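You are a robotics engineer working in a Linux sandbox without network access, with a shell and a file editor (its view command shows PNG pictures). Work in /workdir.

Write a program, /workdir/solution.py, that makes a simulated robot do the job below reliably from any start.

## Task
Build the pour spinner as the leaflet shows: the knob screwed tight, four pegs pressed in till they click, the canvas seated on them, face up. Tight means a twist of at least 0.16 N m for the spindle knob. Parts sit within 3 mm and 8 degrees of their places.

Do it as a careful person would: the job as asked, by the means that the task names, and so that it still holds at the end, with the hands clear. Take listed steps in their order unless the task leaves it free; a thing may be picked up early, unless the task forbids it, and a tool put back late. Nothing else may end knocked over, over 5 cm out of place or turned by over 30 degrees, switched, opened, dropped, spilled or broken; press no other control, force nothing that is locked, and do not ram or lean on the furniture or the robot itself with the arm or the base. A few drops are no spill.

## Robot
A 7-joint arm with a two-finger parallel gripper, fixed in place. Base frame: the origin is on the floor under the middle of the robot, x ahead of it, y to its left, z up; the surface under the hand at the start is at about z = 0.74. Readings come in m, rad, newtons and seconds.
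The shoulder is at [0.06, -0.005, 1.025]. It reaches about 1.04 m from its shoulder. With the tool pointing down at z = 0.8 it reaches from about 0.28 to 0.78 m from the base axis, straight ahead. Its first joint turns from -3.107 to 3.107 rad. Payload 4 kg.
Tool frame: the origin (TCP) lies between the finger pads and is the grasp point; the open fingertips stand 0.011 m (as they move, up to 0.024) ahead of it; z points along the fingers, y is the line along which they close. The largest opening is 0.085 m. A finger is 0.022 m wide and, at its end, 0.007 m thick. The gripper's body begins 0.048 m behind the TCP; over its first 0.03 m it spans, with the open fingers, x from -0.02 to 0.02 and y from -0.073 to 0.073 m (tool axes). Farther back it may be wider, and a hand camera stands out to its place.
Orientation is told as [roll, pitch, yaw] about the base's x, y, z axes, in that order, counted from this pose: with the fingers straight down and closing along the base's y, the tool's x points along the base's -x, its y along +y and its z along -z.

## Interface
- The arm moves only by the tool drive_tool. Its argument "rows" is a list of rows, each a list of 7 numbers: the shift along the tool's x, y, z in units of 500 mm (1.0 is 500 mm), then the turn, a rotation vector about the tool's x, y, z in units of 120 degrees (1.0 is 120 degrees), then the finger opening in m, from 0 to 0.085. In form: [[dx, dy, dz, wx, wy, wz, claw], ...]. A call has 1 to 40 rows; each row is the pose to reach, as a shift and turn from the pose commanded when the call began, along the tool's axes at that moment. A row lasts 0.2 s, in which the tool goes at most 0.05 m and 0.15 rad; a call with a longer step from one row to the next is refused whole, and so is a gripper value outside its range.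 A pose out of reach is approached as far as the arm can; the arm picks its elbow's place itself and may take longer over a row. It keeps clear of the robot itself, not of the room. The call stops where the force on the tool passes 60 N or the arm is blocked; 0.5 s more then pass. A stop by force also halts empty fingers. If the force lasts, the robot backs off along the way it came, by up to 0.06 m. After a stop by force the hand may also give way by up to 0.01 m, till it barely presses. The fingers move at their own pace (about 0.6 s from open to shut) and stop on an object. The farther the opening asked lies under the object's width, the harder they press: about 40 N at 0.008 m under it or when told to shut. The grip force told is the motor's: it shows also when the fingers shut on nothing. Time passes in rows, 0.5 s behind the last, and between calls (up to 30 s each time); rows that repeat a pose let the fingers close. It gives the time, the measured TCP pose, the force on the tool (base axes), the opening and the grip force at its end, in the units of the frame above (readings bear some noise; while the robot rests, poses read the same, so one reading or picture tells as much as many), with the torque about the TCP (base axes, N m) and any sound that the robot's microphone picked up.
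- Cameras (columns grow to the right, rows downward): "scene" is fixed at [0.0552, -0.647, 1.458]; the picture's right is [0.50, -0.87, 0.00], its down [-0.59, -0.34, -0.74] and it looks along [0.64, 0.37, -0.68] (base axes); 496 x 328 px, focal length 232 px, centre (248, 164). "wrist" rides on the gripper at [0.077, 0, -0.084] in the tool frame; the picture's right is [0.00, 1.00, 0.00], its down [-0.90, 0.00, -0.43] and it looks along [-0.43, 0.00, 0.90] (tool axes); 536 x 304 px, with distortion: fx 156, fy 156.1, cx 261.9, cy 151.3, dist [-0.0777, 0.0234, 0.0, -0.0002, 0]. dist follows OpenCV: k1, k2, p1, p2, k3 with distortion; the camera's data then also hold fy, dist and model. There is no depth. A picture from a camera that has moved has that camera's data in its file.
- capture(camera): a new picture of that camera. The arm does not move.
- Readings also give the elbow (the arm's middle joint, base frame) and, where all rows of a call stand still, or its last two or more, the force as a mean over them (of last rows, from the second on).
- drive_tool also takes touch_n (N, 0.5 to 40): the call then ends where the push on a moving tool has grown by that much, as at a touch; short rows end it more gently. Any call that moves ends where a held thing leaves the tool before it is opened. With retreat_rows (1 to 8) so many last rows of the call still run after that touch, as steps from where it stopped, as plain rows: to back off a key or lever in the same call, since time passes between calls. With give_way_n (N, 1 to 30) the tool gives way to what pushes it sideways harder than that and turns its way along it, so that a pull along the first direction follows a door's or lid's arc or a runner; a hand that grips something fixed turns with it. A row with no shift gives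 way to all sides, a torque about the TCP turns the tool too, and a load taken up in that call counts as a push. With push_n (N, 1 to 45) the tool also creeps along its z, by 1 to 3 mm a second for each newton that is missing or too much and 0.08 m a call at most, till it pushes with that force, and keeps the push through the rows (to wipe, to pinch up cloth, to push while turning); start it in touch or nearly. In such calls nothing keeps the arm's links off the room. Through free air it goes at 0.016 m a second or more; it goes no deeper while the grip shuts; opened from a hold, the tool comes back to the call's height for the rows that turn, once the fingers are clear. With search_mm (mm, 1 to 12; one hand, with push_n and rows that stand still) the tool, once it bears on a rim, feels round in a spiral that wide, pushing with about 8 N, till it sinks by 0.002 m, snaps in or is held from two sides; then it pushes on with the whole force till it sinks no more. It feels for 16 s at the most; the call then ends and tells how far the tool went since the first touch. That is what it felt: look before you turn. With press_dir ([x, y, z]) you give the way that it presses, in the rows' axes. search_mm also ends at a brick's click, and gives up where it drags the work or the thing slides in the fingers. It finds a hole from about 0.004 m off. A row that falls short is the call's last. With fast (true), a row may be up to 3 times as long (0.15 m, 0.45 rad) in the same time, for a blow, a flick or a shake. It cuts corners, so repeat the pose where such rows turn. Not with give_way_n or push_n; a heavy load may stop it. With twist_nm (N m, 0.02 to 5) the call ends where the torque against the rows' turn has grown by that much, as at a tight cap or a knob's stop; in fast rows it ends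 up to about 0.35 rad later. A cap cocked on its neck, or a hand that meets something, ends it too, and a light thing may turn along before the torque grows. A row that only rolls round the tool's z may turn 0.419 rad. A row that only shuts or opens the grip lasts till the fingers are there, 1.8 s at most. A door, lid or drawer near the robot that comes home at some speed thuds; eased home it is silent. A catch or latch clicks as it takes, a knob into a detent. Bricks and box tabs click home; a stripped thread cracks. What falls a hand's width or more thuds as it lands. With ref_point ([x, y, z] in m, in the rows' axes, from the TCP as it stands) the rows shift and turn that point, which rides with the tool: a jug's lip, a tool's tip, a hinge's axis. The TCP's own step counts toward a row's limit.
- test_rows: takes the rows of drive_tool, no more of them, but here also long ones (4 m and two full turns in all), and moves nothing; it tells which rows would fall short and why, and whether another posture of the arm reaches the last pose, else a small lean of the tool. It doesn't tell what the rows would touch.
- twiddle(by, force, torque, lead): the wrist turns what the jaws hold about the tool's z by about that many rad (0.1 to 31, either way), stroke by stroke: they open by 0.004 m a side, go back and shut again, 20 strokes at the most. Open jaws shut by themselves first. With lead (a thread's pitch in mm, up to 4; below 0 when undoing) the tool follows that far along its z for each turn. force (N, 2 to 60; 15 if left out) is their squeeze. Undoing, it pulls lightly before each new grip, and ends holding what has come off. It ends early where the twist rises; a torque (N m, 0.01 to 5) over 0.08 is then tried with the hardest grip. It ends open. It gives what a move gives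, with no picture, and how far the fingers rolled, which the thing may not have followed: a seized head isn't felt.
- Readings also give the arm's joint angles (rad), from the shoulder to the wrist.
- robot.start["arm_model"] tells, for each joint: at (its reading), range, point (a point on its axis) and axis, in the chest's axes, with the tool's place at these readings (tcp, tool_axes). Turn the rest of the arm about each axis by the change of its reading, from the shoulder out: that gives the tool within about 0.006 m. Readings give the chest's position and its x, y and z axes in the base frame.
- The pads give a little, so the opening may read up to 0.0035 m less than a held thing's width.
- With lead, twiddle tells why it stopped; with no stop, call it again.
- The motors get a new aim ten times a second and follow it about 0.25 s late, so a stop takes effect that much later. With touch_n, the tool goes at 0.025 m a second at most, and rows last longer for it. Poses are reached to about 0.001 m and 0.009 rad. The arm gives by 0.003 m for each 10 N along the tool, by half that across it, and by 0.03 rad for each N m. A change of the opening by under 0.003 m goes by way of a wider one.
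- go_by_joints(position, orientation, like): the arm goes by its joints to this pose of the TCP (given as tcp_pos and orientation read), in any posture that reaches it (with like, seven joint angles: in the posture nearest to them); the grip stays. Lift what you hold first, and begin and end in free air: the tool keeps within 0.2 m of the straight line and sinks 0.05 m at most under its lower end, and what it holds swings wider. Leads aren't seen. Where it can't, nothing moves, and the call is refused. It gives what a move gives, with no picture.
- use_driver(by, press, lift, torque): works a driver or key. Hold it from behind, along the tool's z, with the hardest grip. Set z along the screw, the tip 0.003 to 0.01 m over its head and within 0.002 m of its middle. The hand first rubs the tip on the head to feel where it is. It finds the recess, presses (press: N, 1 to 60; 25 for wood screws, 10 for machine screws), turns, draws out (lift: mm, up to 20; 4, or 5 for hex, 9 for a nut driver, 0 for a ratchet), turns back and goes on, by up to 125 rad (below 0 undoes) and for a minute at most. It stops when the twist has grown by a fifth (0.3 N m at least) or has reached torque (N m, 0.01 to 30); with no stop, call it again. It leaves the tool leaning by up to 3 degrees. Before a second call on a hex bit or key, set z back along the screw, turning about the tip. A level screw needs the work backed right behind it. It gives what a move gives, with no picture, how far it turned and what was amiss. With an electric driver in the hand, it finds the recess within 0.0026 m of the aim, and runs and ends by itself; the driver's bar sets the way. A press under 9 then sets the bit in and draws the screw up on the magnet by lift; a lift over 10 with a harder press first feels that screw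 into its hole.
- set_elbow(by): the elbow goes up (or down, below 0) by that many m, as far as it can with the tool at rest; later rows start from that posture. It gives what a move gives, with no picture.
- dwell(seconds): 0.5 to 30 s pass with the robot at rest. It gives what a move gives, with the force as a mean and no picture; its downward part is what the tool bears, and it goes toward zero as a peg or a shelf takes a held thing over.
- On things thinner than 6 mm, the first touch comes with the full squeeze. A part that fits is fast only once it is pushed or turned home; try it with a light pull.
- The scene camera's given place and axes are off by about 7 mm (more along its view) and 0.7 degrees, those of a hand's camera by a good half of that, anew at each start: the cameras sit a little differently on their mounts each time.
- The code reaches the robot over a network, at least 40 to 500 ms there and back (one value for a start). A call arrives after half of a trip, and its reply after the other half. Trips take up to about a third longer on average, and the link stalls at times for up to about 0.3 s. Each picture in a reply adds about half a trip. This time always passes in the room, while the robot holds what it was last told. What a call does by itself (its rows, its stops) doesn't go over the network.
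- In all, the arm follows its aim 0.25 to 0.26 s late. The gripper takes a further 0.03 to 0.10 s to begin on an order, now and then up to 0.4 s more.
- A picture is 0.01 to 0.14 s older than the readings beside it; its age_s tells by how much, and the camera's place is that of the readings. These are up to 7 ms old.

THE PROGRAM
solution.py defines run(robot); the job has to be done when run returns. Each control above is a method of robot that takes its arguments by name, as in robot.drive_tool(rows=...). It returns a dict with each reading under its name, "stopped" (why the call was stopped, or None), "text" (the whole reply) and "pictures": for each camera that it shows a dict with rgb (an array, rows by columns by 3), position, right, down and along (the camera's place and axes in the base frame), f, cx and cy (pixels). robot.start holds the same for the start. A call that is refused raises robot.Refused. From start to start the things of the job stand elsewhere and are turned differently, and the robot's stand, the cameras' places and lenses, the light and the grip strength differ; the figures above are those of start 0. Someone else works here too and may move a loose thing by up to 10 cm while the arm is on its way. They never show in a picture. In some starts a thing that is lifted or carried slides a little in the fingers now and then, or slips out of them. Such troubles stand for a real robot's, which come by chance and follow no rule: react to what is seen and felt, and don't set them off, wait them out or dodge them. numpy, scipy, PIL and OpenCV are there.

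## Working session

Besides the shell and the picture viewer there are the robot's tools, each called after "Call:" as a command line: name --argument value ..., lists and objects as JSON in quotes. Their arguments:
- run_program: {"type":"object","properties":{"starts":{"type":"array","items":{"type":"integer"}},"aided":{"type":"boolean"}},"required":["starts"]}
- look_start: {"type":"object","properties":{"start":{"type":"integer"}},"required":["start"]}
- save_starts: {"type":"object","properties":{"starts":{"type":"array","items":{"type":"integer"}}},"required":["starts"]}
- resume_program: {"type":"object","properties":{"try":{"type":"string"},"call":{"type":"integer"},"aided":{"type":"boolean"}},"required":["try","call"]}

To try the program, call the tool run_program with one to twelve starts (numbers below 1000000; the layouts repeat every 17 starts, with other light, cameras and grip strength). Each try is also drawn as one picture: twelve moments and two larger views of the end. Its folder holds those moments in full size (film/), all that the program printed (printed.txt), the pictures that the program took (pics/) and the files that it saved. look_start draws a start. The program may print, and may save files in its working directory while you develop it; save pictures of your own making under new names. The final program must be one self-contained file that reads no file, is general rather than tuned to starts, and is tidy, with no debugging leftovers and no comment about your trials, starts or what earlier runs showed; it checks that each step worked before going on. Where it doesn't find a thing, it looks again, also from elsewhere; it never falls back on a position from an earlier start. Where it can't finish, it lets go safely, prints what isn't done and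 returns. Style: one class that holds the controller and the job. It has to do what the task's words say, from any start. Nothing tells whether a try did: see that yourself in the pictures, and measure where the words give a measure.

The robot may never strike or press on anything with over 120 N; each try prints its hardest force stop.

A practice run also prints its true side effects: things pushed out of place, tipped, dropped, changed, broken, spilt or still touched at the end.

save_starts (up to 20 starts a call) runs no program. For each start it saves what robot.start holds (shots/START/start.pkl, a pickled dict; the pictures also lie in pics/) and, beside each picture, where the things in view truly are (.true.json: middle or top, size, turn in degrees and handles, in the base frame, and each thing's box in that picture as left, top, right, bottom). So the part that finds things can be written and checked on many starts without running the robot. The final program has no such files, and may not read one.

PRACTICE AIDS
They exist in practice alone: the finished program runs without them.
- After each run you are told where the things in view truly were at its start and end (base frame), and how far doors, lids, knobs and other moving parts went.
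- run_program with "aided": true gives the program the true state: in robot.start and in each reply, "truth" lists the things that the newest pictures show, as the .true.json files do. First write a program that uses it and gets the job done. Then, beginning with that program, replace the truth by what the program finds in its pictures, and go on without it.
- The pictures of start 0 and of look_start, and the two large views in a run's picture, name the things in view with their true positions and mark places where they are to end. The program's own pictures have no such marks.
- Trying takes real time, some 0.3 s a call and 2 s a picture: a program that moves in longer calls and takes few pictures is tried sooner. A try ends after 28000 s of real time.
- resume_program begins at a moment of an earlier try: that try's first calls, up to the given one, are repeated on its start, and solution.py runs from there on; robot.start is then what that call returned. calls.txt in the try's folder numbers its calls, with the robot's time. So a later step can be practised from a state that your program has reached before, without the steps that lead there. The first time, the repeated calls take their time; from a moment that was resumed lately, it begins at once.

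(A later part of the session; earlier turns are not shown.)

```bash
cd /workdir; cat src/g_ctrl.py
```

```text
# ---------------------------------------------------------------- the robot and its job

STACK = ("bearing", "hub", "blue arm", "orange arm", "collar", "knob")
SEATS = {"bearing": 0.030, "hub": 0.041, "blue arm": 0.055, "orange arm": 0.055, "collar": 0.069, "knob": 0.0795}
ARMS = STACK[2:4]
PEGS = ("peg 1", "peg 2", "peg 3", "peg 4")
PARTS = (*STACK, *PEGS, "canvas")
SPINDLE_TIP, ARM_TOP, PIN, CANVAS_SEAT, REST_TOP = 0.090, 0.069, 0.009, 0.105, 0.04
THREAD_MM, KNOB_TORQUE, LEAST_SCREWING = 1.25, 0.24, 22.0
SAFE_HEIGHT, SEEN_HIGH, TIGHT = TABLE + 0.28, 0.0045, 0.0005
FALLEN_LEVELS = (0.012, 0.026, 0.04, 0.056, 0.075, 0.095, 0.122)
TOOL_AXES = np.diag([-1.0, 1.0, -1.0])
# Routes to try, from the most direct on: how much higher, and how much nearer to the robot.
DETOURS = ((0, 0), (0.03, 0), (0.06, 0), (0.1, 0), (0.06, 0.08), (0.15, 0), (0.15, 0.1), (0.22, 0.15))
# Places to look from: ahead of and left of the tray, height, twist, lean and its bearing.
SURVEY = ((-0.10, 0.22, 0.21, 2.2, 0.3, -1.57), (-0.05, 0.15, 0.20, 1.2, 0.3, 3.14),
          (-0.22, 0.38, 0.22, 0, 0, 0), (-0.02, 0.38, 0.23, 0, 0.55, 0), (-0.02, 0.15, 0.23, 0, 0.5, 0),
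          (-0.22, 0.12, 0.22, -0.5, 0, 0), (-0.08, -0.02, 0.21, -1.6, 0.25, 1.57),
          (-0.22, -0.12, 0.22, -0.6, 0, 0), (-0.04, -0.12, 0.23, 0, 0.45, 0),
          (-0.06, -0.27, 0.23, 0, 0.5, -0.5), (-0.24, -0.29, 0.22, -0.2, 0.1, -1.57))


class SpinnerBuilder:
    """Drives the arm and builds the spinner. A step that cannot be done raises RuntimeError."""

    def __init__(self, robot):
        self.robot = robot
        self.held = None
        self.done = []
        self.clicks = 0
        self.popped = False
        self.note(robot.start)
        self.aim = self.tool.copy()
        self.claw = OPEN
        chest = frame(robot.start["chest position"], np.array(robot.start["chest axes"]).T)
        joints = np.array(robot.start["arm_model"]["point"])
        self.shoulder = carry(chest, [*joints[0, :2], joints[1, 2]])
        self.mount = np.eye(4)
        self.grey = None
        self.things = {}
        self.last_seen = {}
        self.tried = []
        self.handled = set()

    # ------------------------------------------------------------ moving

    def note(self, reply):
        """Takes in a reply: the tool's pose, the opening and the sounds of pegs going in or coming out."""
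        self.reply = reply
        axes = Rotation.from_euler("xyz", reply["orientation"]).as_matrix() @ TOOL_AXES
        self.tool = frame(reply["tcp_pos"], axes)
        self.width = reply["grip_width"]
        self.roll = reply["joint angles"][6]
        heard, holds_peg = str(reply.get("heard")), self.held is not None and self.held.name in PEGS
        self.clicks += "snap" in heard or "click" in heard
        self.popped |= "pop" in heard and not holds_peg and len(self.done) > len(STACK)
        return reply

    def rows(self, poses):
        """The poses as rows for drive_tool."""
        moves = [inverse(self.aim) @ pose for pose in poses]
        return [[*(move[:3, 3] / 0.5).tolist(), *(rotvec_of(move) / np.radians(120)).tolist(), self.claw]
                for move in moves]

    def drive(self, poses, **options):
        """Follows the poses; True if the last one was reached without a stop."""
        for leg in portions(poses, 20):
            reply = self.note(self.robot.drive_tool(rows=self.rows(leg), **options))
            if "row's line" in (reply["stopped"] or ""):
                way = unit((leg[-1] - self.aim)[:3, 3])
                self.aim = shifted(self.aim, way * (way @ (self.tool - self.aim)[:3, 3]))
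                return False
            loaded = length(reply["ft_force"]) > 3
            fell_short = length((self.tool - leg[-1])[:3, 3]) > 0.01 and not loaded
            if reply["stopped"] or fell_short or "out of reach" in reply["text"] or "push_n" in options:
                self.aim = self.tool.copy()
                return False
            self.aim = leg[-1] if loaded else between(leg[-1], self.tool, 0.5)
        return True

    def move(self, goal, pace=0.045, **options):
        return self.drive(steps(self.aim, goal, pace), **options)

    def settle(self, goal, point=(0, 0, 0), tolerance=0.0006, pace=0.045):
        """Moves until a point that rides with the tool is truly where the goal has it."""
        for _ in range(4):
            self.move(goal, pace)
            self.check_hold()
            miss = carry(self.tool, point) - carry(goal, point)
            if length(miss * (1, 1, 0.5)) < tolerance:
                break

    def touch(self, goal, force):
        """Moves gently toward the goal; True if something was met on the way."""
        return not self.move(goal, 0.002, touch_n=force)

    def bear_down(self, poses, force, **options):
        self.drive(poses, push_n=force, press_dir=(self.aim[:3, :3].T @ -UP).tolist(), **options)

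    def feel_in(self, force):
        """Bears down and feels round for the hole; True if the held thing sank or is held from two sides."""
        self.bear_down([self.aim] * 2, force, search_mm=3)
        self.check_hold()
        return "sank" in (self.reply["stopped"] or "")

    def rise(self, by, pace=0.02):
        self.move(self.within_reach(shifted(self.aim, max(0.0, by) * UP)), pace)

    def set_claw(self, opening):
        self.claw = float(np.clip(opening, 0, OPEN))
        self.drive([self.aim])

    def within_reach(self, tool):
        """The pose, moved toward the shoulder or away from it as far as the arm needs."""
        inward = unit((self.shoulder - backed(tool, WRIST_TO_TCP)[:3, 3]) * (1, 1, 0))
        for _ in range(60):
            stretch = posture(self.shoulder, tool)[0]
            if LEAST_STRETCH < stretch < FULL_STRETCH - 0.004:
                break
            tool = shifted(tool, 0.005 * np.sign(stretch - 0.5) * inward)
        return tool

    def room(self, tool, opening, ignore=(), load=None, cap=0.03):
        """The least gap between the hand, with what it holds, and the things and table."""
        pads, rest = (carry(tool, points) for points in hand_cloud(round(opening, 3)))
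        cloud = np.r_[pads, rest] if load is None else np.r_[pads, rest, carry(tool, load)]
        gap = min(cap, rest[:, 2].min() - TABLE)
        for name, thing in self.things.items():
            if name not in ignore:
                local = carry(inverse(thing.pose), cloud)
                near = local[np.abs(local).max(1) < thing.body.size + cap]
                gap = min(gap, distance_to(thing.body, near).min(initial=cap))
        return gap

    def route(self, goal, level, inward, long_way):
        """Up to a level, across (drawn toward the robot by `inward`) and down to the goal."""
        ends = [self.within_reach(shifted(pose, (level - pose[2, 3]) * UP
                                          + inward * unit((self.shoulder - pose[:3, 3]) * (1, 1, 0))))
                for pose in (self.aim, goal)]
        return joined([self.aim, ends[0], *map(self.within_reach, steps(*ends, 0.04, long_way)), goal])

    def fly(self, goal, opening=None):
        """Goes to a pose in free air by the lowest route that keeps clear of everything."""
        load = None if self.held is None else carry(self.held.pose, self.held.thing.body.points[::3])
        if opening is not None and self.held is None:
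            self.claw = opening
        width = max(self.claw, self.width)
        wanted = min(0.02, 0.9 * self.room(self.aim, width, load=load), 0.9 * self.room(goal, width, load=load))
        rolls = [np.unwrap([self.roll] + [posture(self.shoulder, pose)[2] for pose in steps(self.aim, goal, 0.1, way)])
                 for way in (False, True)]
        near_level = max(tilt_of(-self.aim), tilt_of(-goal)) > 0.9
        long_way = abs(rolls[1][-1]) < abs(rolls[0][-1]) - 1 and abs(self.reply["joint angles"][4]) < np.pi / 2
        level, best = max(self.aim[2, 3], goal[2, 3]), (-np.inf, [])
        for rise, inward in DETOURS:
            poses = self.route(goal, level + rise, inward, long_way)
            gap = min((self.room(pose, width, load=load) for pose in poses), default=np.inf)
            best = max(best, (gap, poses), key=lambda entry: entry[0])
            if gap >= wanted:
                break
        start, poses = self.aim, best[1]
        if not all(self.drive_elbow_up(leg) for leg in portions(poses, 4 if near_level else 20)):
            self.check_hold()
            reached = int(np.argmin([np.abs(pose - self.aim).sum() for pose in poses]))
            self.drive(joined([self.aim, *poses[:reached][::-1], start]))
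            if not (self.by_joints(goal) and self.move(goal)):
                raise RuntimeError("the arm could not get to its next place")
        self.check_hold()

    def by_joints(self, goal):
        """Rises and goes, high over the goal, into the usual posture (elbow up, wrist bent forward) if it can."""
        self.rise(SAFE_HEIGHT - self.aim[2, 3], 0.04)
        goal = self.within_reach(shifted(goal, max(0.0, SAFE_HEIGHT - goal[2, 3]) * UP))
        angles = Rotation.from_matrix(goal[:3, :3] @ TOOL_AXES).as_euler("xyz")
        outward = bearing_of(backed(goal, WRIST_TO_TCP)[:3, 3] - self.shoulder)
        like = [outward, 0.6, 0.0, 1.3, 0.0, *posture(self.shoulder, goal)[1:]]
        try:
            self.note(self.robot.go_by_joints(position=goal[:3, 3].tolist(), orientation=angles.tolist(), like=like))
        except self.robot.Refused:
            return False
        self.aim = self.tool.copy()
        return True

    def drive_elbow_up(self, poses):
        """Follows the poses, then raises the elbow, which swings down when the wrist is nearly straight."""
        reached = self.drive(poses)
        if self.reply["elbow"][2] < self.shoulder[2] + 0.05:
            self.note(self.robot.set_elbow(by=0.2))
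        return reached

    def unwind(self):
        """Goes back to the usual posture if the upper arm or the forearm has rolled aside."""
        if max(abs(self.reply["joint angles"][joint]) for joint in (2, 4)) > 0.6:
            spot = self.things["tray"].pose[:3, 3] - (0.15, 0, 0)
            self.by_joints(frame(spot, hand(bearing_of(spot - self.shoulder))))

    # ------------------------------------------------------------ looking

    def look(self):
        picture = self.robot.capture(camera="wrist")["pictures"]["wrist"]
        return mounted(make_view(picture, self.tool, self.width), self.mount)

    def look_over(self):
        """A picture to search in: it knows where the fitted parts and the other pegs are."""
        view = self.look()
        if self.done and length((self.tool - self.things["tray"].pose)[:2, 3]) < 0.2:
            self.find_spindle(view)
            if "blue arm" in self.done:
                self.find_rotor(view)
        view.known = [(thing.body, thing.pose) for name, thing in self.things.items() if name in (*self.done, *PEGS)]
        return view

    def view_pose(self, point, distance, aside=0.0):
        """A tool pose that has the point in the open part of the picture."""
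        outward = bearing_of(point - self.shoulder)
        options = [frame(point - axes @ (0.03, 0, distance), axes) for axes in
                   (hand(outward + aside + twist, lean, outward) for lean in np.arange(0, 1.05, 0.15)
                    for twist in (0, -0.7, 0.7))]
        return min(options, key=lambda tool: min(strain(self.shoulder, tool), 50) + tilt_of(-tool)
                   + 20 * above(self.room(tool, OPEN), 0.025, 0))

    def sweep(self):
        """Pictures of the whole work area."""
        tray, side, views = self.things["tray"].pose[:3, 3], np.sign(self.roll), []
        for ahead, left, height, twist, lean, toward in SURVEY:
            axes = hand(twist * side, lean, toward * side) if abs(twist) > 0.4 else hand(twist, lean, toward)
            self.fly(self.within_reach(frame(tray + (ahead, left, height), axes)), OPEN)
            views.append(self.look_over())
        return views

    def work_area(self):
        x, y = self.things["tray"].pose[:2, 3]
        return x - 0.38, x + 0.36, y - 0.54, y + 0.62

    def seek_tray(self):
        """Looks for the tray from where the hand starts, then from other places; returns the pictures."""
        views = [make_view(self.robot.start["pictures"]["wrist"], self.tool, self.width)]
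        places = [0.0, -0.35, 0.3]
        while (tray := find_tray(views[-1:], (0.25, 1.0, -0.8, 0.6))) is None:
            if not places:
                raise RuntimeError("the spinner's base is nowhere to be seen")
            self.fly(frame((0.5, places.pop(0), TABLE + 0.28), hand(0, 0.3, 0)), OPEN)
            views.append(self.look())
        self.things["tray"] = Record(body=SHAPES["tray"], pose=tray)
        return views

    def calibrate(self, views):
        """Corrects the hand camera's mount and the pictures by the table's specks; notes the table's colour."""
        area = self.work_area()
        for search in (14, 3):
            tracks = speck_tracks(views, area, self.things["tray"].pose[:3, 3], search)
            if len(tracks) >= 30:
                self.mount = solve_mount(views, tracks)
                for view in views:
                    mounted(view, self.mount)
        level = overhead(views, area, TABLE, 0.01)
        self.grey = np.median(level.colour[level.cover > 0.2], 0)

    def survey(self):
        """Looks over the table and finds the parts and all that stands in the way."""
        views = self.seek_tray() + self.sweep()
        self.calibrate(views)
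        area, tray = self.work_area(), self.things["tray"].pose
        closer = find_tray(nearest_views(views, tray[:3, 3], 7) or views, around(tray, 0.28))
        if closer is not None:
            tray = self.things["tray"].pose = closer
        leaflet = find_leaflet(views, tray[:3, 3])
        if leaflet is not None:
            self.things["leaflet"] = Record(body=slab(0.33, 0.44, 0.15), pose=leaflet @ frame((0, 0, -0.143)))
        for index, pose in enumerate(find_bottles(views, area, self.grey)):
            self.things[f"bottle {index}"] = Record(body=SHAPES["bottle"], pose=pose)
        for names in [("canvas",), ("rack",)] + [(name,) for name in STACK] + [PEGS]:
            for name, thing in zip(names, self.spot(names[0], views, area, len(names))):
                self.things[name] = thing
        if "canvas" in self.things:
            canvas = self.things["canvas"].pose
            rest = upright(canvas[:3, 3] - REST_TOP * UP, wrap(bearing_of(canvas[:3, 0]), np.pi / 2))
            self.things["rest"] = Record(body=SHAPES["rest"], pose=rest)

    def floors(self, name):
        """What a thing may be lying flat on: each floor's height, and the thing that bears it."""
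        floors = [(REST_TOP, None)] if name == "canvas" else [(0.0, None), (TRAY_FLOOR, "tray")]
        if name in self.handled and name in PEGS:
            floors += [(0.016, "rack"), (REST_TOP + 0.016, "canvas"), *product((ARM_TOP, ARM_TOP - 0.007), ARMS)]
        return [(height, base) for height, base in floors if base is None or base in self.things]

    def vacant(self, name, height, base, grid):
        """The points of a level grid at which a thing on that floor may be."""
        in_tray = np.linalg.norm((grid - self.things["tray"].pose[:3, 3])[..., :2], axis=2) < TRAY_RADIUS
        if base in (None, "tray"):
            free = in_tray == (base == "tray")
        else:
            below = carry(inverse(self.things[base].pose), grid) * (1, 1, 0) + 0.01 * UP
            free = distance_to(self.things[base].body, below) < 0
        for other, thing in self.things.items():
            if other != name and (height <= TRAY_FLOOR or name in PEGS):
                local = carry(inverse(thing.pose), grid)
                near = np.abs(local).max(2) < thing.body.size + 0.01
                free[near] &= distance_to(thing.body, local[near]) > 0.003
        return free

    def spot(self, name, views, area, count=1):
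        """What the pictures show of one kind of thing that stands or lies flat within an area."""
        looks, found = [LOOKS["peg"], LOOKS["lying peg"]] if name in PEGS else [LOOKS[name]], []
        for (height, base), look in product(self.floors(name), looks):
            part = area
            if base is not None:
                near = around(self.things[base].pose, 0.14)
                part = max(area[0], near[0]), min(area[1], near[1]), max(area[2], near[2]), min(area[3], near[3])
            if min(part[1] - part[0], part[3] - part[2]) > 0.03:
                shown = [blanked(view, TABLE + height + 0.01) for view in views]
                found += candidates(shown, look, part, TABLE + height, self.grey, count + 2,
                                    partial(self.vacant, name, height, base))
        return [self.in_hole(thing, views) for thing in self.likeliest(name, found, count)]

    def spot_fallen(self, name, views, area):
        """What the pictures show of a part that may have fallen anyhow; the nearer to its fall, the likelier."""
        look, last, seeds, found = LOOKS[name], self.last_seen.get(name, np.eye(4)), [], []
        parts = [thing for other, thing in self.things.items() if other in PARTS]

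        def free(points):
            return np.all([distance_to(part.body, carry(inverse(part.pose), points)) > 0.002 for part in parts], 0)

        for level in FALLEN_LEVELS:
            seeds += likely_places(views, look, area, TABLE + level - look.level, self.grey, 3, free)
        starts = [Record(body=SHAPES[name], pose=pose, score=score) for score, pose in seeds]
        for start in self.likeliest(name, starts, 5):
            floor = TABLE + (REST_TOP if name == "canvas" else TRAY_FLOOR * self.over_tray(start.pose))
            thing = tumbled(views, look, start.pose, floor, self.grey, self.built(), last)
            if thing.score > 0.38 and free(middle_of(thing)):
                thing.score -= 0.2 * min(0.25, length((thing.pose - last)[:2, 3]))
                found.append(thing)
        return self.likeliest(name, found, 1)

    def times_tried(self, thing):
        return sum(length(middle_of(thing) - place) < 0.01 for place in self.tried)

    def likeliest(self, name, found, count):
        """The best of the finds that lie apart; places tried in vain count for less."""
        for thing in found:
            thing.score -= 0.04 * self.times_tried(thing)
        apart = []
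        twins = [thing for other, thing in self.things.items() if other != name and {other, name} <= set(PEGS)]
        for thing in sorted(found, key=lambda thing: -thing.score):
            if all(length(middle_of(thing) - middle_of(other)) > 0.02 for other in apart + twins):
                apart.append(thing)
        return apart[:count]

    def locate(self, name, views, area):
        """The likeliest find of a thing, as a list of one or none."""
        if name not in PEGS:
            flat = [] if name in self.handled else self.spot(name, views, area)
            return flat or self.spot_fallen(name, views, area)
        found = self.spot(name, views, area)
        if len(views) > 2 and not any(peg.score > 0.52 for peg in found):
            leaning = leaning_pegs(views, self.things["tray"].pose[:3, 3], self.grey, self.built())
            found += self.likeliest(name, leaning, 1)
        return sorted(found, key=lambda peg: -peg.score)[:1]

    def built(self):
        """The (shape, pose) of the tray and of all that is fitted to it."""
        return [(self.things[name].body, self.things[name].pose) for name in ["tray"] + self.done]

    def in_hole(self, thing, views):
        """Measures anew a peg that stands in a hole of an arm or of the rack, which sets its height."""
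        if thing.look is LOOKS["peg"]:
            rack, foot = self.things.get("rack"), np.array([*thing.pose[:2, 3], TABLE + 0.016 - PIN])
            views = nearest_views(views, thing.pose[:3, 3], 5) or views
            if thing.floor > TABLE + ARM_TOP - PIN:
                slack, top = (0.003, 0.003, 0.006, 0.08, 0.08, 0), FLANGE * UP
                foot = carry(fit(views, thing.body, thing.pose, slack, self.built(), about=top).pose, top) - top
                thing.pose = upright([*foot[:2], max(foot[2] - 0.0015, TABLE + ARM_TOP - PIN)])
            elif rack is not None and distance_to(rack.body, carry(inverse(rack.pose), foot)) < 0:
                thing.pose = fit(views, thing.body, upright(foot), (0.003, 0.003, 0, 0, 0, 0)).pose
        return thing

    def lose(self, name):
        """Marks a thing as one that has to be looked for again."""
        self.last_seen[name] = self.things.pop(name).pose

    def search(self, name):
        """Looks for a thing around where it was last seen, then from elsewhere, then everywhere."""
        if name in self.things:
            self.tried.append(middle_of(self.things[name]))
            self.lose(name)
        views = []
        if name in self.last_seen:
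            last = self.last_seen[name]
            for aside, sure in ((0.0, None), (1.8, 0.55), (-1.8, 0.46)):
                self.fly(self.view_pose(np.array([*last[:2, 3], TABLE]), 0.2, aside), OPEN)
                views.append(self.look_over())
                for thing in self.locate(name, views, around(last, 0.22)) if sure else ():
                    if thing.score > sure:
                        self.things[name] = thing
                        return
        for thing in self.locate(name, views + self.sweep(), self.work_area()):
            self.things[name] = thing
            return
        raise RuntimeError(f"the {name} is nowhere to be seen")

    def confirm(self, name, view):
        """Corrects a thing's place from a near picture; False if it is not where it was thought to be.
        One that was found anew at the same place needs less proof."""
        thing = self.things[name]
        others = [(other.body, other.pose) for key, other in self.things.items()
                  if key != name and length((other.pose - thing.pose)[:3, 3]) < 0.15]
        result = fit([view], thing.body, thing.pose, (0.003, 0.003, 0, 0, 0, 0.05 * (len(thing.look.yaws) > 1)), others)
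        tinted = face_tint([view], thing.look, result.pose, self.grey) > 0.3
        there = result.seen > 25 and result.support > (0.37 - 0.05 * self.times_tried(thing) if tinted else 0.45)
        if there:
            thing.pose = result.pose
        return there

    def find_spindle(self, view):
        """Measures the tray anew, which may have been pushed; returns the foot of its spindle."""
        tray = self.things["tray"]
        result = fit([view], tray.body, tray.pose, (0.002, 0.002, 0, 0, 0, 0), reaches=(3, 2, 1.5, 1.5))
        if result.support < 0.35:
            result.pose = find_tray([view], around(tray.pose, 0.28))
        if result.pose is not None:
            shift = (result.pose - tray.pose)[:3, 3]
            for name in ["tray"] + self.done:
                self.things[name].pose = shifted(self.things[name].pose, shift)
        return tray.pose[:3, 3]
```

```bash
cd /workdir; cat src/a_geom.py src/b_shapes.py; cat src/f_plan.py
```

```text
"""Builds the pour spinner: bearing, hub, both arms, collar, knob, four pegs and the canvas."""
from functools import lru_cache, partial
from itertools import product
from types import SimpleNamespace as Record

import cv2
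import numpy as np
from scipy.optimize import least_squares
from scipy.spatial.transform import Rotation

UP = np.array([0.0, 0.0, 1.0])
TABLE = 0.7405
OPEN = 0.085


# ---------------------------------------------------------------- geometry

def unit(v):
    return v / np.maximum(np.linalg.norm(v, axis=-1, keepdims=True), 1e-12)


def length(v):
    return float(np.linalg.norm(v))


def pairs(items):
    return zip(items, items[1:])


def portions(items, size):
    return [items[first:first + size] for first in range(0, len(items), size)]


def wrap(angle, period=2 * np.pi):
    return (angle + period / 2) % period - period / 2


def heading(angle):
    return np.array([np.cos(angle), np.sin(angle), 0.0])


def bearing_of(v):
    return float(np.arctan2(v[1], v[0]))


def turn(rotvec):
    return cv2.Rodrigues(np.asarray(rotvec, float))[0]


def rotvec_of(matrix):
    return Rotation.from_matrix(matrix[:3, :3]).as_rotvec()


def frame(position=(0, 0, 0), axes=np.eye(3)):
    pose = np.eye(4)
    pose[:3, :3], pose[:3, 3] = axes, position
    return pose


def upright(position, yaw=0.0):
    return frame(position, turn(yaw * UP))


def inverse(pose):
    return np.linalg.inv(pose)


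def carry(pose, points):
    return np.asarray(points) @ pose[:3, :3].T + pose[:3, 3]


def shifted(pose, by):
    return frame(pose[:3, 3] + by, pose[:3, :3])


def turned(pose, rotvec, about=None):
    """The pose turned about a point (its own origin unless given)."""
    about = pose[:3, 3] if about is None else about
    spin = turn(rotvec)
    return frame(about + spin @ (pose[:3, 3] - about), spin @ pose[:3, :3])


def swing(a, b):
    """The shortest rotation vector that takes direction a to direction b."""
    axis = np.cross(a, b)
    return unit(axis) * np.arctan2(length(axis), a @ b)


def tilt_of(pose):
    return float(np.arccos(np.clip(pose[2, 2], -1, 1)))


def hand(twist, lean=0.0, toward=0.0):
    """Tool axes: fingers down, camera on the side `twist`, then the tips leant `toward` a bearing."""
    down = np.array([heading(twist), heading(twist - np.pi / 2), -UP]).T
    return turn(lean * heading(toward - np.pi / 2)) @ down


def tip_ahead(width):
    """How far the fingertips stand ahead of the TCP at this opening."""
    return np.sqrt(0.0571 ** 2 - (width / 2 - 0.0049) ** 2) - 0.0325


# ---------------------------------------------------------------- shapes
# A shape is a set of turned walls (z0, z1, r0, r1, bore) and blocks (low corner, high corner)
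# with the edges that a camera sees on it. Its origin is the middle of its underside.

def shape(walls=(), blocks=(), rings=(), lines=(), pitch=0.002):
    points, tangents = [], []
    for radius, z, *middle in rings:
        angles = np.linspace(0, 2 * np.pi, max(16, int(2 * np.pi * radius / pitch)), endpoint=False)
        spokes = np.c_[np.cos(angles), np.sin(angles), 0 * angles]
        points.append(radius * spokes + [*(middle or (0, 0)), z])
        tangents.append(np.cross(UP, spokes))
    for a, b in np.array(lines, float):
        count = max(2, int(length(b - a) / pitch))
        points.append(a + np.outer((np.arange(count) + 0.5) / count, b - a))
        tangents.append(np.tile(unit(b - a), (count, 1)))
    points = np.vstack(points)
    size = max([np.abs(points).max()] + [wall[1] for wall in walls])
    return Record(walls=walls, blocks=np.array(blocks, float), pitch=pitch, size=size, points=points,
                  tangents=np.vstack(tangents), middle=points[:, 2].max() / 2 * UP)


def corners(low, high):
    return np.array([[x, y, z] for x in (low[0], high[0]) for y in (low[1], high[1])
                     for z in (low[2], high[2])])


def ring_of(radius, z):
    return np.array([radius * heading(a) + z * UP for a in np.arange(12) * np.pi / 6])


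def block_lines(low, high):
    ends = corners(low, high)
    return [(ends[i], ends[i | bit]) for i in range(8) for bit in (1, 2, 4) if not i & bit]


def slab(x, y, z, rings=(), pitch=0.004):
    block = (-x / 2, -y / 2, 0), (x / 2, y / 2, z)
    return shape(blocks=[block], lines=block_lines(*block), rings=rings, pitch=pitch)


def puck(radius, height, marks=()):
    return shape(walls=[(0, height, radius, radius, 0)], pitch=0.0015,
                 rings=[(radius, 0), (radius, height)] + [(mark, height) for mark in marks])


def spinner_arm(notch_up):
    """An arm with its three holes; the notch in its middle shows only if it faces up."""
    half, side, height, notch = 0.088, 0.011, 0.014, 0.0114
    rings = [(0.00415, height, way * PEG_RADIUS, 0) for way in (-1, 1)]
    if not notch_up:
        return slab(2 * half, 2 * side, height, rings + [(0.0053, height)], 0.003)
    ends = [((-half, -side, 0), (-notch, side, height)), ((notch, -side, 0), (half, side, height))]
    middle = (-half, -side, 0), (half, side, height / 2)
    return shape(blocks=ends + [middle], lines=block_lines(*ends[0]) + block_lines(*ends[1]),
                 rings=rings + [(0.0053, height / 2)], pitch=0.003)


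def crossed_arms():
    half, side, height = 0.088, 0.011, 0.014
    bars = [((-half, -side, 0), (half, side, height)), ((-side, -half, 0), (side, half, height))]
    return shape(blocks=bars, lines=block_lines(*bars[0]) + block_lines(*bars[1]), pitch=0.002,
                 rings=[(0.00415, height, *(PEG_RADIUS * heading(k * np.pi / 2))[:2]) for k in range(4)])


def peg_rack():
    bar, foot = ((-0.1, -0.016, 0), (0.1, 0.016, 0.016)), ((-0.1, -0.022, 0), (0.1, 0.022, 0.005))
    return shape(blocks=[bar, foot], lines=block_lines(*bar), pitch=0.004,
                 rings=[(0.004, 0.016, x, 0) for x in (-0.075, -0.025, 0.025, 0.075)])


PEG_RADIUS, FLANGE = 0.0725, 0.045
TRAY_RADIUS, TRAY_FLOOR, TRAY_RIM = 0.13, 0.011, 0.032
LEAFLET_LEAN = 0.56
SHAPES = {
    "bearing": puck(0.0172, 0.011, (0.014, 0.0093, 0.005)),
    "hub": puck(0.0258, 0.014, (0.005,)),
    "blue arm": spinner_arm(True),
    "orange arm": spinner_arm(False),
    "rotor": crossed_arms(),
    "collar": puck(0.0125, 0.010, (0.005,)),
    "knob": shape(walls=[(0, 0.005, 0.009, 0.009, 0), (0.005, 0.0135, 0.016, 0.016, 0),
                         (0.0135, 0.0175, 0.012, 0.012, 0)],
                  rings=[(0.016, 0.005), (0.016, 0.0135), (0.012, 0.0175)], pitch=0.0015),
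    "peg": shape(walls=[(0, 0.009, 0.0038, 0.0038, 0), (0.009, 0.036, 0.008, 0.008, 0),
                        (0.036, 0.045, 0.008, 0.012, 0), (0.045, 0.055, 0.0048, 0.0036, 0)],
                 rings=[(0.0038, 0), (0.008, 0.009), (0.012, 0.045), (0.0048, 0.045), (0.0032, 0.055)],
                 pitch=0.0015),
    "canvas": slab(0.15, 0.15, 0.016),
    "rack": peg_rack(),
    "rest": slab(0.17, 0.06, 0.04),
    "leaflet": slab(0.313, 0.42, 0.004, pitch=0.008),
    "bottle": shape(walls=[(0, 0.12, 0.025, 0.025, 0), (0.12, 0.16, 0.02, 0.008, 0)],
                    rings=[(0.025, 0)], pitch=0.005),
    "tray": shape(walls=[(0, TRAY_RIM, TRAY_RADIUS, TRAY_RADIUS, 0.1265),
                         (0, 0.002, TRAY_RADIUS, TRAY_RADIUS, 0),
                         (0, 0.018, 0.0215, 0.0215, 0), (0.018, 0.029, 0.0215, 0.011, 0),
                         (0.029, 0.09, 0.005, 0.0045, 0)],
                  rings=[(TRAY_RADIUS, TRAY_RIM), (0.1265, TRAY_RIM), (0.0215, 0.018)], pitch=0.004),
}


def distance_to(body, points):
    """Signed distance from points (in the shape's frame) to the shape."""
    nearest = np.full(points.shape[:-1], np.inf)
    radius, z = np.hypot(points[..., 0], points[..., 1]), points[..., 2]
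    for z0, z1, r0, r1, bore in body.walls:
        across = radius - np.interp(z, (z0, z1), (r0, r1))
        across = np.maximum(across, bore - radius) if bore else across
        along = np.maximum(z0 - z, z - z1)
        outside = np.hypot(np.maximum(across, 0), np.maximum(along, 0))
        nearest = np.minimum(nearest, outside + np.minimum(np.maximum(across, along), 0))
    for low, high in body.blocks:
        over = np.maximum(low - points, points - high)
        outside = np.linalg.norm(np.maximum(over, 0), axis=-1)
        nearest = np.minimum(nearest, outside + np.minimum(over.max(-1), 0))
    return nearest


def diameter(body):
    return 2 * max(wall[2] for wall in body.walls)


def middle_of(thing):
    return carry(thing.pose, thing.body.middle)


def overturned(body, pose):
    return turned(pose, np.pi * pose[:3, 0], carry(pose, body.middle))


def pieces_of(body, pose):
    """The shape's convex pieces at a pose, each given by its corners."""
    walls = [np.r_[ring_of(r0, z0), ring_of(r1, z1)] for z0, z1, r0, r1, _ in body.walls]
    return [carry(pose, piece) for piece in walls + [corners(*block) for block in body.blocks]]


def outline(body, pose, eye, others=()):
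    """Edge points and their directions (base frame) that are in sight from `eye`."""
    local_eye = carry(inverse(pose), eye)
    points, tangents = [body.points], [body.tangents]
    away, side = np.hypot(*local_eye[:2]), bearing_of(local_eye)
    for z0, z1, r0, r1, _ in body.walls:
        grazing = (r0 + (local_eye[2] - z0) * (r1 - r0) / (z1 - z0)) / max(away, 1e-6)
        if abs(grazing) < 0.95:
            count = max(1, int((z1 - z0) / body.pitch))
            for way in (-1, 1):
                spoke = heading(side + way * np.arccos(grazing))
                a, b = r0 * spoke + z0 * UP, r1 * spoke + z1 * UP
                points.append(a + np.outer((np.arange(count) + 0.5) / count, b - a))
                tangents.append(np.tile(unit(b - a), (count, 1)))
    points, tangents = carry(pose, np.vstack(points)), np.vstack(tangents) @ pose[:3, :3].T
    sight = points[:, None] + unit(eye - points)[:, None] * np.geomspace(0.001, 0.09, 18)[:, None]
    seen = distance_to(body, carry(inverse(pose), sight)).min(1) > -0.0002
    for other, place in others:
        seen &= distance_to(other, carry(inverse(place), sight)).min(1) > -0.0002
    return points[seen], tangents[seen]


def hand_pieces(width):
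    """Convex pieces of the fingers (tool frame), each given by its corners."""
    tip, gap, pieces = tip_ahead(width), width / 2, []
    for way in (-1, 1):
        pad = corners((-0.011, gap, tip - 0.038), (0.011, gap + 0.0075, tip))
        neck = corners((-0.008, gap + 0.004, tip - 0.038), (0.008, gap + 0.014, tip - 0.02))
        heel = corners((-0.0135, gap + 0.004, tip - 0.064), (0.0135, gap + 0.029, tip - 0.046))
        link = corners((-0.02, gap + 0.001, tip - 0.052), (0.02, gap + 0.014, tip - 0.041))
        root = corners((-0.02, 0.006, -0.085), (0.02, 0.02, -0.075))
        knuckle = corners((-0.0135, 0.045, -0.095), (0.0135, 0.071, -0.078))
        pieces += [piece * (1, way, 1) for piece in
                   (pad, np.r_[neck, heel], np.r_[link, root], np.r_[heel, knuckle])]
    return pieces


# ---------------------------------------------------------------- reach, room and grips

UPPER_ARM, FOREARM, WRIST_TO_TCP = 0.4208, 0.3143, 0.3095
LEAST_STRETCH, FULL_STRETCH = 0.28, 0.730
TWISTS = np.arange(24) * np.pi / 12
LEANS, STEEP_LEANS = np.radians([0, 8, 16, 24, 32, 40, -8, -16, -24]), np.radians(range(-40, 61, 10))
PEG_SKEWS = ((0, 0), (-0.25, 0), (0.25, 0), (0, -0.3), (0, 0.3), (0, -0.55), (0, 0.55))
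GROOVE = 0.007
CORNER_DEPTH = 0.021  # any deeper, the lower finger would meet the peg under that corner


@lru_cache(maxsize=None)
def hand_cloud(width):
    """Points on the hand (tool frame): the pads, and all the rest with camera and wrist."""
    tip = tip_ahead(width)
    pad = np.array([[x, width / 2 + y, tip - z] for x in np.linspace(-0.011, 0.011, 5)
                    for y in (0, 0.0035, 0.007) for z in (0, 0.005, 0.01, 0.016, 0.023, 0.03, 0.037)])
    camera = corners((0.035, -0.03, -0.125), (0.097, 0.03, -0.075))
    rest = [(piece[i] + piece[j]) / 2 for piece in hand_pieces(width)[1:4] + [camera]
            for i in range(len(piece)) for j in range(i % 2, i + 1, 2)]
    rest += [point for z, radius in ((-0.075, 0.038), (-0.11, 0.042), (-0.15, 0.046), (-0.2, 0.048),
                                     (-0.26, 0.05), (-0.31, 0.06)) for point in ring_of(radius, z)]
    rest = np.unique(np.round(np.r_[rest, np.array(rest) * (1, -1, 1)] / 0.003), axis=0) * 0.003
    return np.r_[pad, pad * (1, -1, 1)], rest


def posture(shoulder, tool):
    """With the elbow up: the stretch from shoulder to wrist, the wrist's bend and the hand's roll."""
    span = tool[:3, 3] - WRIST_TO_TCP * tool[:3, 2] - shoulder
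    stretch, along = length(span), unit(span)
    across = unit(np.cross(UP, along))
    cosine = np.clip((UPPER_ARM ** 2 + stretch ** 2 - FOREARM ** 2) / (2 * UPPER_ARM * stretch), -1, 1)
    forearm = unit(span - UPPER_ARM * (cosine * along + np.sqrt(1 - cosine ** 2) * np.cross(along, across)))
    hinge = unit(np.cross(forearm, tool[:3, 2]))
    hinge = hinge if hinge @ across > -0.5 else -hinge
    roll = np.arctan2(np.cross(hinge, tool[:3, 1]) @ tool[:3, 2], -hinge @ tool[:3, 1])
    return stretch, float(np.arccos(np.clip(forearm @ tool[:3, 2], -1, 1))), float(roll)


def strain(shoulder, tool):
    """How awkward a pose is for the arm: 0 at ease, infinite out of reach."""
    stretch, bend, roll = posture(shoulder, tool)
    if not LEAST_STRETCH - 0.02 < stretch < FULL_STRETCH or bend > 2.0 or abs(roll) > 2.6:
        return np.inf
    return float(above(stretch, 0.70, 0.74) + above(stretch, 0.34, 0.24) + 2 * above(bend, 0.35, 0)
                 + above(bend, 1.8, 2.1) + 0.06 * roll ** 2 + above(abs(roll), 2.0, 2.6))


def between(start, goal, share, long_way=False):
    """The pose part of the way from start to goal, with lean and twist blended apart."""
    leans = [swing(-UP, pose[:3, 2]) for pose in (start, goal)]
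    first, last = (bearing_of(turn(-lean) @ pose[:3, 0]) for lean, pose in zip(leans, (start, goal)))
    twist = wrap(last - first)
    twist -= 2 * np.pi * np.sign(twist) * long_way
    return frame(start[:3, 3] + share * (goal - start)[:3, 3],
                 turn(leans[0] + share * (leans[1] - leans[0])) @ hand(first + share * twist))


def steps(start, goal, pace=0.045, long_way=False):
    """Poses from start to goal, each within one row of the one before."""
    probes = [between(start, goal, share, long_way) for share in np.linspace(0, 1, 9)]
    angle = 8 * max(length(rotvec_of(inverse(a) @ b)) for a, b in pairs(probes))
    count = int(max(length((goal - start)[:3, 3]) / pace, angle / 0.135)) + 1
    return [between(start, goal, (k + 1) / count, long_way) for k in range(count)]


def joined(poses):
    """The steps from the first pose through all the others."""
    return [pose for a, b in pairs(poses) if np.abs(a - b).max() > 1e-4 for pose in steps(a, b)]


def backed(tool, by):
    return shifted(tool, -by * tool[:3, 2])


def grip_at(point, axes, on_pad, width, spare, floor, cost):
    """A grip that has `point` at a spot on the pads (across, from the tip), clear of the floor."""
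    tool = frame(point - axes @ (on_pad[0], 0, tip_ahead(width) - on_pad[1]), axes)
    tips = [(x, way * (w / 2 + y), tip_ahead(w)) for x in (-0.011, 0.011) for way in (-1, 1)
            for y in (0, 0.007) for w in (width, width + 2 * spare)]
    rise = max(0.0, floor + 0.0015 - carry(tool, tips)[:, 2].min())
    tool = shifted(tool, rise * UP)
    return Record(entry=tool, tool=tool, width=width, opening=width + 2 * spare, askew=abs(axes[2, 1]) > 0.05,
                  carried=np.eye(4), cost=cost + 120 * max(0.0, 0.008 - spare))


def squared(thing, in_hand):
    """A thing's pose in the hand once the closing pads have lined it up and centred it."""
    middle = thing.body.middle
    long_axis = in_hand[:3, 2 if thing.look.name == "peg" else 0]
    if len(thing.look.yaws) > 1 and abs(long_axis[1]) < 0.7:
        in_hand = turned(in_hand, swing(long_axis, unit(long_axis * (1, 0, 1))), carry(in_hand, middle))
    return shifted(in_hand, (0, -carry(in_hand, middle)[1], 0))


def corner_grip(canvas, slant, side, slope, tipping, depth=CORNER_DEPTH):
    """A pinch on the canvas's corner at (-x, +y), from a bearing `slant` right of its x axis.

    Low over the table the hand enters at a `slope`; its lower finger then tips the canvas up about
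    the far edge of its rest (or, crosswise, about its own) until it lies parallel with the pads. `carried`
    is that motion, in which the canvas also slides a little: away from a flat finger, down a steep one.
    """
    ahead, across, edge = heading(-slant), side * heading(-slant - np.pi / 2), np.array([1.0, 0, 0])
    tip = np.array([-0.075, 0.075, 0.008]) + depth * heading(-np.pi / 4)
    level = frame(tip - tip_ahead(0.016) * ahead, np.array([across, np.cross(ahead, across), ahead]).T)
    opening = (0.016 + 0.023 * np.sin(slope)) / np.cos(slope) + (0.009 if slope else 0.014)
    under = (opening - 0.016) / 2 - (0.004 if slope else 0.007)
    entry = shifted(level, under * UP + (tip_ahead(0.016) - tip_ahead(opening)) * ahead)
    entry = turned(entry, slope * edge, np.array([0, 0.075, 0]))
    crosswise = slope > 0 and abs(bearing_of(canvas[:3, 0])) > np.pi / 4
    tipped = canvas @ turned(np.eye(4), tipping * edge, np.array([0, -0.075 if crosswise else -0.03, 0]))
    pushed = frame(np.interp(np.degrees(slope), (0, 25, 35, 45), (0.001, 0.003, 0.002, -0.004)) * ahead)
    return Record(entry=canvas @ entry, tool=tipped @ level, width=0.013, opening=opening, askew=False,
                  carried=tipped @ pushed @ inverse(canvas),
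                  cost=5 * tipping + slope + 2 * abs(slant - np.pi / 4) + 4 * crosswise + 300 * (CORNER_DEPTH - depth))


def closing_along(closing, lean):
    """Tool axes that close along a direction, with the fingers down and then leant about it."""
    down = unit(closing[2] * closing - UP)
    return turn(lean * closing) @ np.array([np.cross(closing, down), closing, down]).T


def off_upright(part, cosine):
    """The angle by which a part is off upright; one that has no holes to show is alike on both faces."""
    return np.arccos(np.clip(cosine if part.look.name in HOLES else abs(cosine), -1, 1))


def righting_grips(part):
    """The ways to take a part that lies anyhow; those that can best turn it upright cost least."""
    axes, middle = part.pose[:3, :3], middle_of(part)
    if part.body.walls:
        sides = [(heading(angle), diameter(part.body)) for angle in TWISTS]
        spots = [(0, on_pad) for on_pad in (0, -0.005, 0.005)]
    else:
        sides = [(way * np.eye(3)[axis], width) for axis, width in ((1, 0.022), (2, 0.014)) for way in (1, -1)]
        spots = [(way * offset, 0) for offset in (0.028, 0.05, 0.075) for way in (1, -1)]
    for (side, width), (offset, on_pad), lean, spare in product(sides, spots, STEEP_LEANS, (0.009, 0.004)):
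        closing, along = axes @ side, offset * axes[:, 0]
        if abs(closing[2]) < 0.75:
            tool = closing_along(closing, lean)
            cost = (2 * off_upright(part, -tool[:, 2] @ axes[:, 2]) + 4 * abs(closing[2])
                    + 15 * along @ tool[:, 2] + 8 * abs(offset) + 100 * abs(on_pad))
            yield grip_at(middle + along, tool, (on_pad - 0.006 * np.sin(lean), 0.007), width, spare, part.floor, cost)


def settling_poses(held):
    """The (cost, pose) poses on a floor's origin in which to let go of a part, so that it settles upright,
    or else comes to lie where it is easier to take again."""
    part, opening, options = held.thing, round(held.width + 0.012, 3), []
    pads, rest = hand_cloud(opening)
    fore = np.vstack([pads, *pieces_of(part.body, held.pose)])
    for lean, roll in product(np.radians(range(-60, 61, 5)), (0, -0.45, 0.45, -0.85, 0.85)):
        axes = turn([roll, 0, 0]) @ hand(0, lean)
        middle = axes @ carry(held.pose, part.body.middle)
        tool = frame(-np.array([*middle[:2], (fore @ axes[2]).min()]), axes)
        tilt, height = off_upright(part, (tool @ held.pose)[2, 2]), middle[2] + tool[2, 3]
        if carry(tool, rest)[:, 2].min() > 0.006:
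            options.append(((4 * tilt if tilt < 1.65 else 12 - tilt) + 10 * height + abs(roll), tool @ held.pose))
    return sorted(options, key=lambda option: option[0])[:10]


def canvas_grips(canvas):
    """Pinches on those corners of the canvas that stand clear of the table; high up, level ones come first."""
    turns = [canvas.pose @ upright((0, 0, 0), k * np.pi / 2) for k in range(4)]
    raised = [corner for corner in turns if carry(corner, (-0.075, 0.075, 0))[2] > TABLE + 0.02]
    for slant, side, corner in product(np.radians([30, 38, 45, 52, 60]), (1, -1), raised):
        for depth in (CORNER_DEPTH, 0.017, 0.014):
            yield corner_grip(corner, slant, side, 0, 0, depth)
        for slope, tipping in product(np.radians([25, 30, 35, 45]), np.radians([12, 16, 20, 24, 28])):
            grip = corner_grip(corner, slant, side, slope, tipping)
            grip.cost += 4 * (corner[2, 3] > TABLE + 0.08)
            yield grip


def arm_grips(arm):
    """Grips across a spinner arm, beside its middle so that the spindle can pass."""
    for way, spare in product((0, np.pi), (0.008, 0.004)):
        twist = bearing_of(arm.pose[:3, 0]) + way
        for offset, lean, roll in product((0.028, 0.045, -0.028, -0.045), LEANS, (0, -0.2, 0.2)):
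            axes = turn(roll * heading(twist)) @ hand(twist, lean, twist)
            point = arm.pose[:3, 3] - (offset + 0.012 * np.sign(offset) * abs(lean)) * heading(twist)
            yield grip_at(point, axes, (0, 0), 0.022, spare, arm.floor,
                          1.5 * abs(lean) + 15 * abs(roll) + 0.7 * (offset < 0) + 0.8 * (abs(offset) > 0.03))


def lying_peg_grips(peg):
    """Grips on a lying peg's body; those that slant toward its pin, and so can stand it up, cost least.
    One at the edge of reach may also be taken on the skew, or from end to end."""
    for way, lean, (roll, skew), spare in product((0, np.pi), STEEP_LEANS, PEG_SKEWS, (0.008, 0.005)):
        twist = bearing_of(peg.pose[:3, 2]) + way + skew
        axes = turn(roll * heading(twist)) @ hand(twist, lean, twist)
        toward_pin = -axes[:, 2] @ peg.pose[:3, 2]
        point = carry(peg.pose, (0.023 if toward_pin > 0.3 else 0.018) * UP) - 0.008 * UP
        cost = 5 * abs(roll) + 20 * abs(skew) + abs(toward_pin - 0.6) + 6 * above(toward_pin, 0.75, 0.95)
        yield grip_at(point, axes, (-0.011 * np.clip(3 * lean, -1, 1), 0), 0.016, spare + 0.025 * abs(skew),
                      peg.floor, cost)
    for way, skew, lean in product((-1, 1), (0, -0.15, 0.15), STEEP_LEANS):
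        twist = bearing_of(peg.pose[:3, 2]) + way * np.pi / 2 + skew
        yield grip_at(middle_of(peg) - 0.008 * UP, hand(twist, lean, twist), (-0.011 * np.clip(3 * lean, -1, 1), 0),
                      0.055, 0.008, peg.floor, 10 + 10 * abs(skew))


def standing_peg_grips(peg):
    """Grips on a standing peg's nub, with the fingertips just over the flange on which they will press.
    A hand that has to lean far only brings the peg nearer, and takes it by the flange if there is room."""
    for twist, lean, spare in product(TWISTS, np.r_[LEANS, 0.84, 0.96], (0.008, 0.004)):
        steep = abs(lean) > 0.45
        grip = grip_at(FLANGE * UP, hand(twist, lean, twist), (np.clip(-0.028 * lean, -0.009, 0.009), 0.002 * steep),
                       0.009, spare, FLANGE - 0.0007, 1.5 * abs(lean) + 4 * steep)
        grip.entry = grip.tool = peg.pose @ grip.tool
        grip.askew = steep
        yield grip
    for twist, lean, spare in product(np.arange(48) * np.pi / 24, np.radians(range(32, 66, 8)), (0.008, 0.004)):
        grip = grip_at(carry(peg.pose, FLANGE * UP), hand(twist, lean, twist), (0, 0.01), 0.024, spare, peg.floor,
                       1.5 * lean)
        grip.askew = True
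        yield grip


def round_grips(part):
    """Grips across a round part that lies flat."""
    for twist, lean, spare in product(TWISTS, LEANS, (0.009, 0.004)):
        yield grip_at(part.pose[:3, 3], hand(twist, lean, twist), (-0.011 * np.sin(lean), 0), diameter(part.body),
                      spare, part.floor, 1.5 * abs(lean))


def grips_for(thing):
    """The ways to take a thing that suit its shape, each with a cost; not yet checked for room."""
    if thing.look.name == "canvas":
        return canvas_grips(thing)
    if thing.look.name == "peg":
        return standing_peg_grips(thing) if thing.look is LOOKS["peg"] else lying_peg_grips(thing)
    return round_grips(thing) if thing.body.walls else arm_grips(thing)


def drags_for(thing):
    """The ways to bear on a round part or a lying peg, each with the bearings in which it then follows the
    fingers. A peg rolls away unless it is drawn along its axis or sits in the groove between the fingertips."""
    is_peg, yaw = thing.look.name == "peg", bearing_of(thing.pose[:3, 2])
    if is_peg:
        backs = [carry(thing.pose, along * UP) + 0.007 * UP for along in (0.022, 0.014, 0.03)]
    else:
        backs = [carry(thing.pose, thing.body.middle + 0.6 * point * (1, 1, 0)) + thing.body.middle
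                 for point in (np.zeros(3), *ring_of(diameter(thing.body) / 2, 0)[::2])]
    for back, skew, lean, roll in product(backs, np.arange(8) * np.pi / 4, np.radians(range(-30, 61, 15)),
                                          (0, -0.3, 0.3)):
        twist, in_groove = yaw + skew, is_peg and abs(np.sin(skew)) < 0.1
        axes = turn(roll * heading(twist)) @ hand(twist, lean, twist)
        for aside in (0, -0.002, 0.002) if in_groove else (0,):
            cost = abs(lean) + 4 * abs(roll) + 200 * abs(aside) + 50 * length(back - backs[0]) + 1 - in_groove
            drag = grip_at(back + aside * heading(yaw + np.pi / 2), axes, (-0.011 * np.clip(5 * lean, -1, 1), 0),
                           GROOVE * in_groove, 0, back[2] - 0.002, cost)
            drag.bearings = yaw + np.arange(0, 12, 6 if is_peg and not in_groove else 1) * np.pi / 6
            yield drag
```

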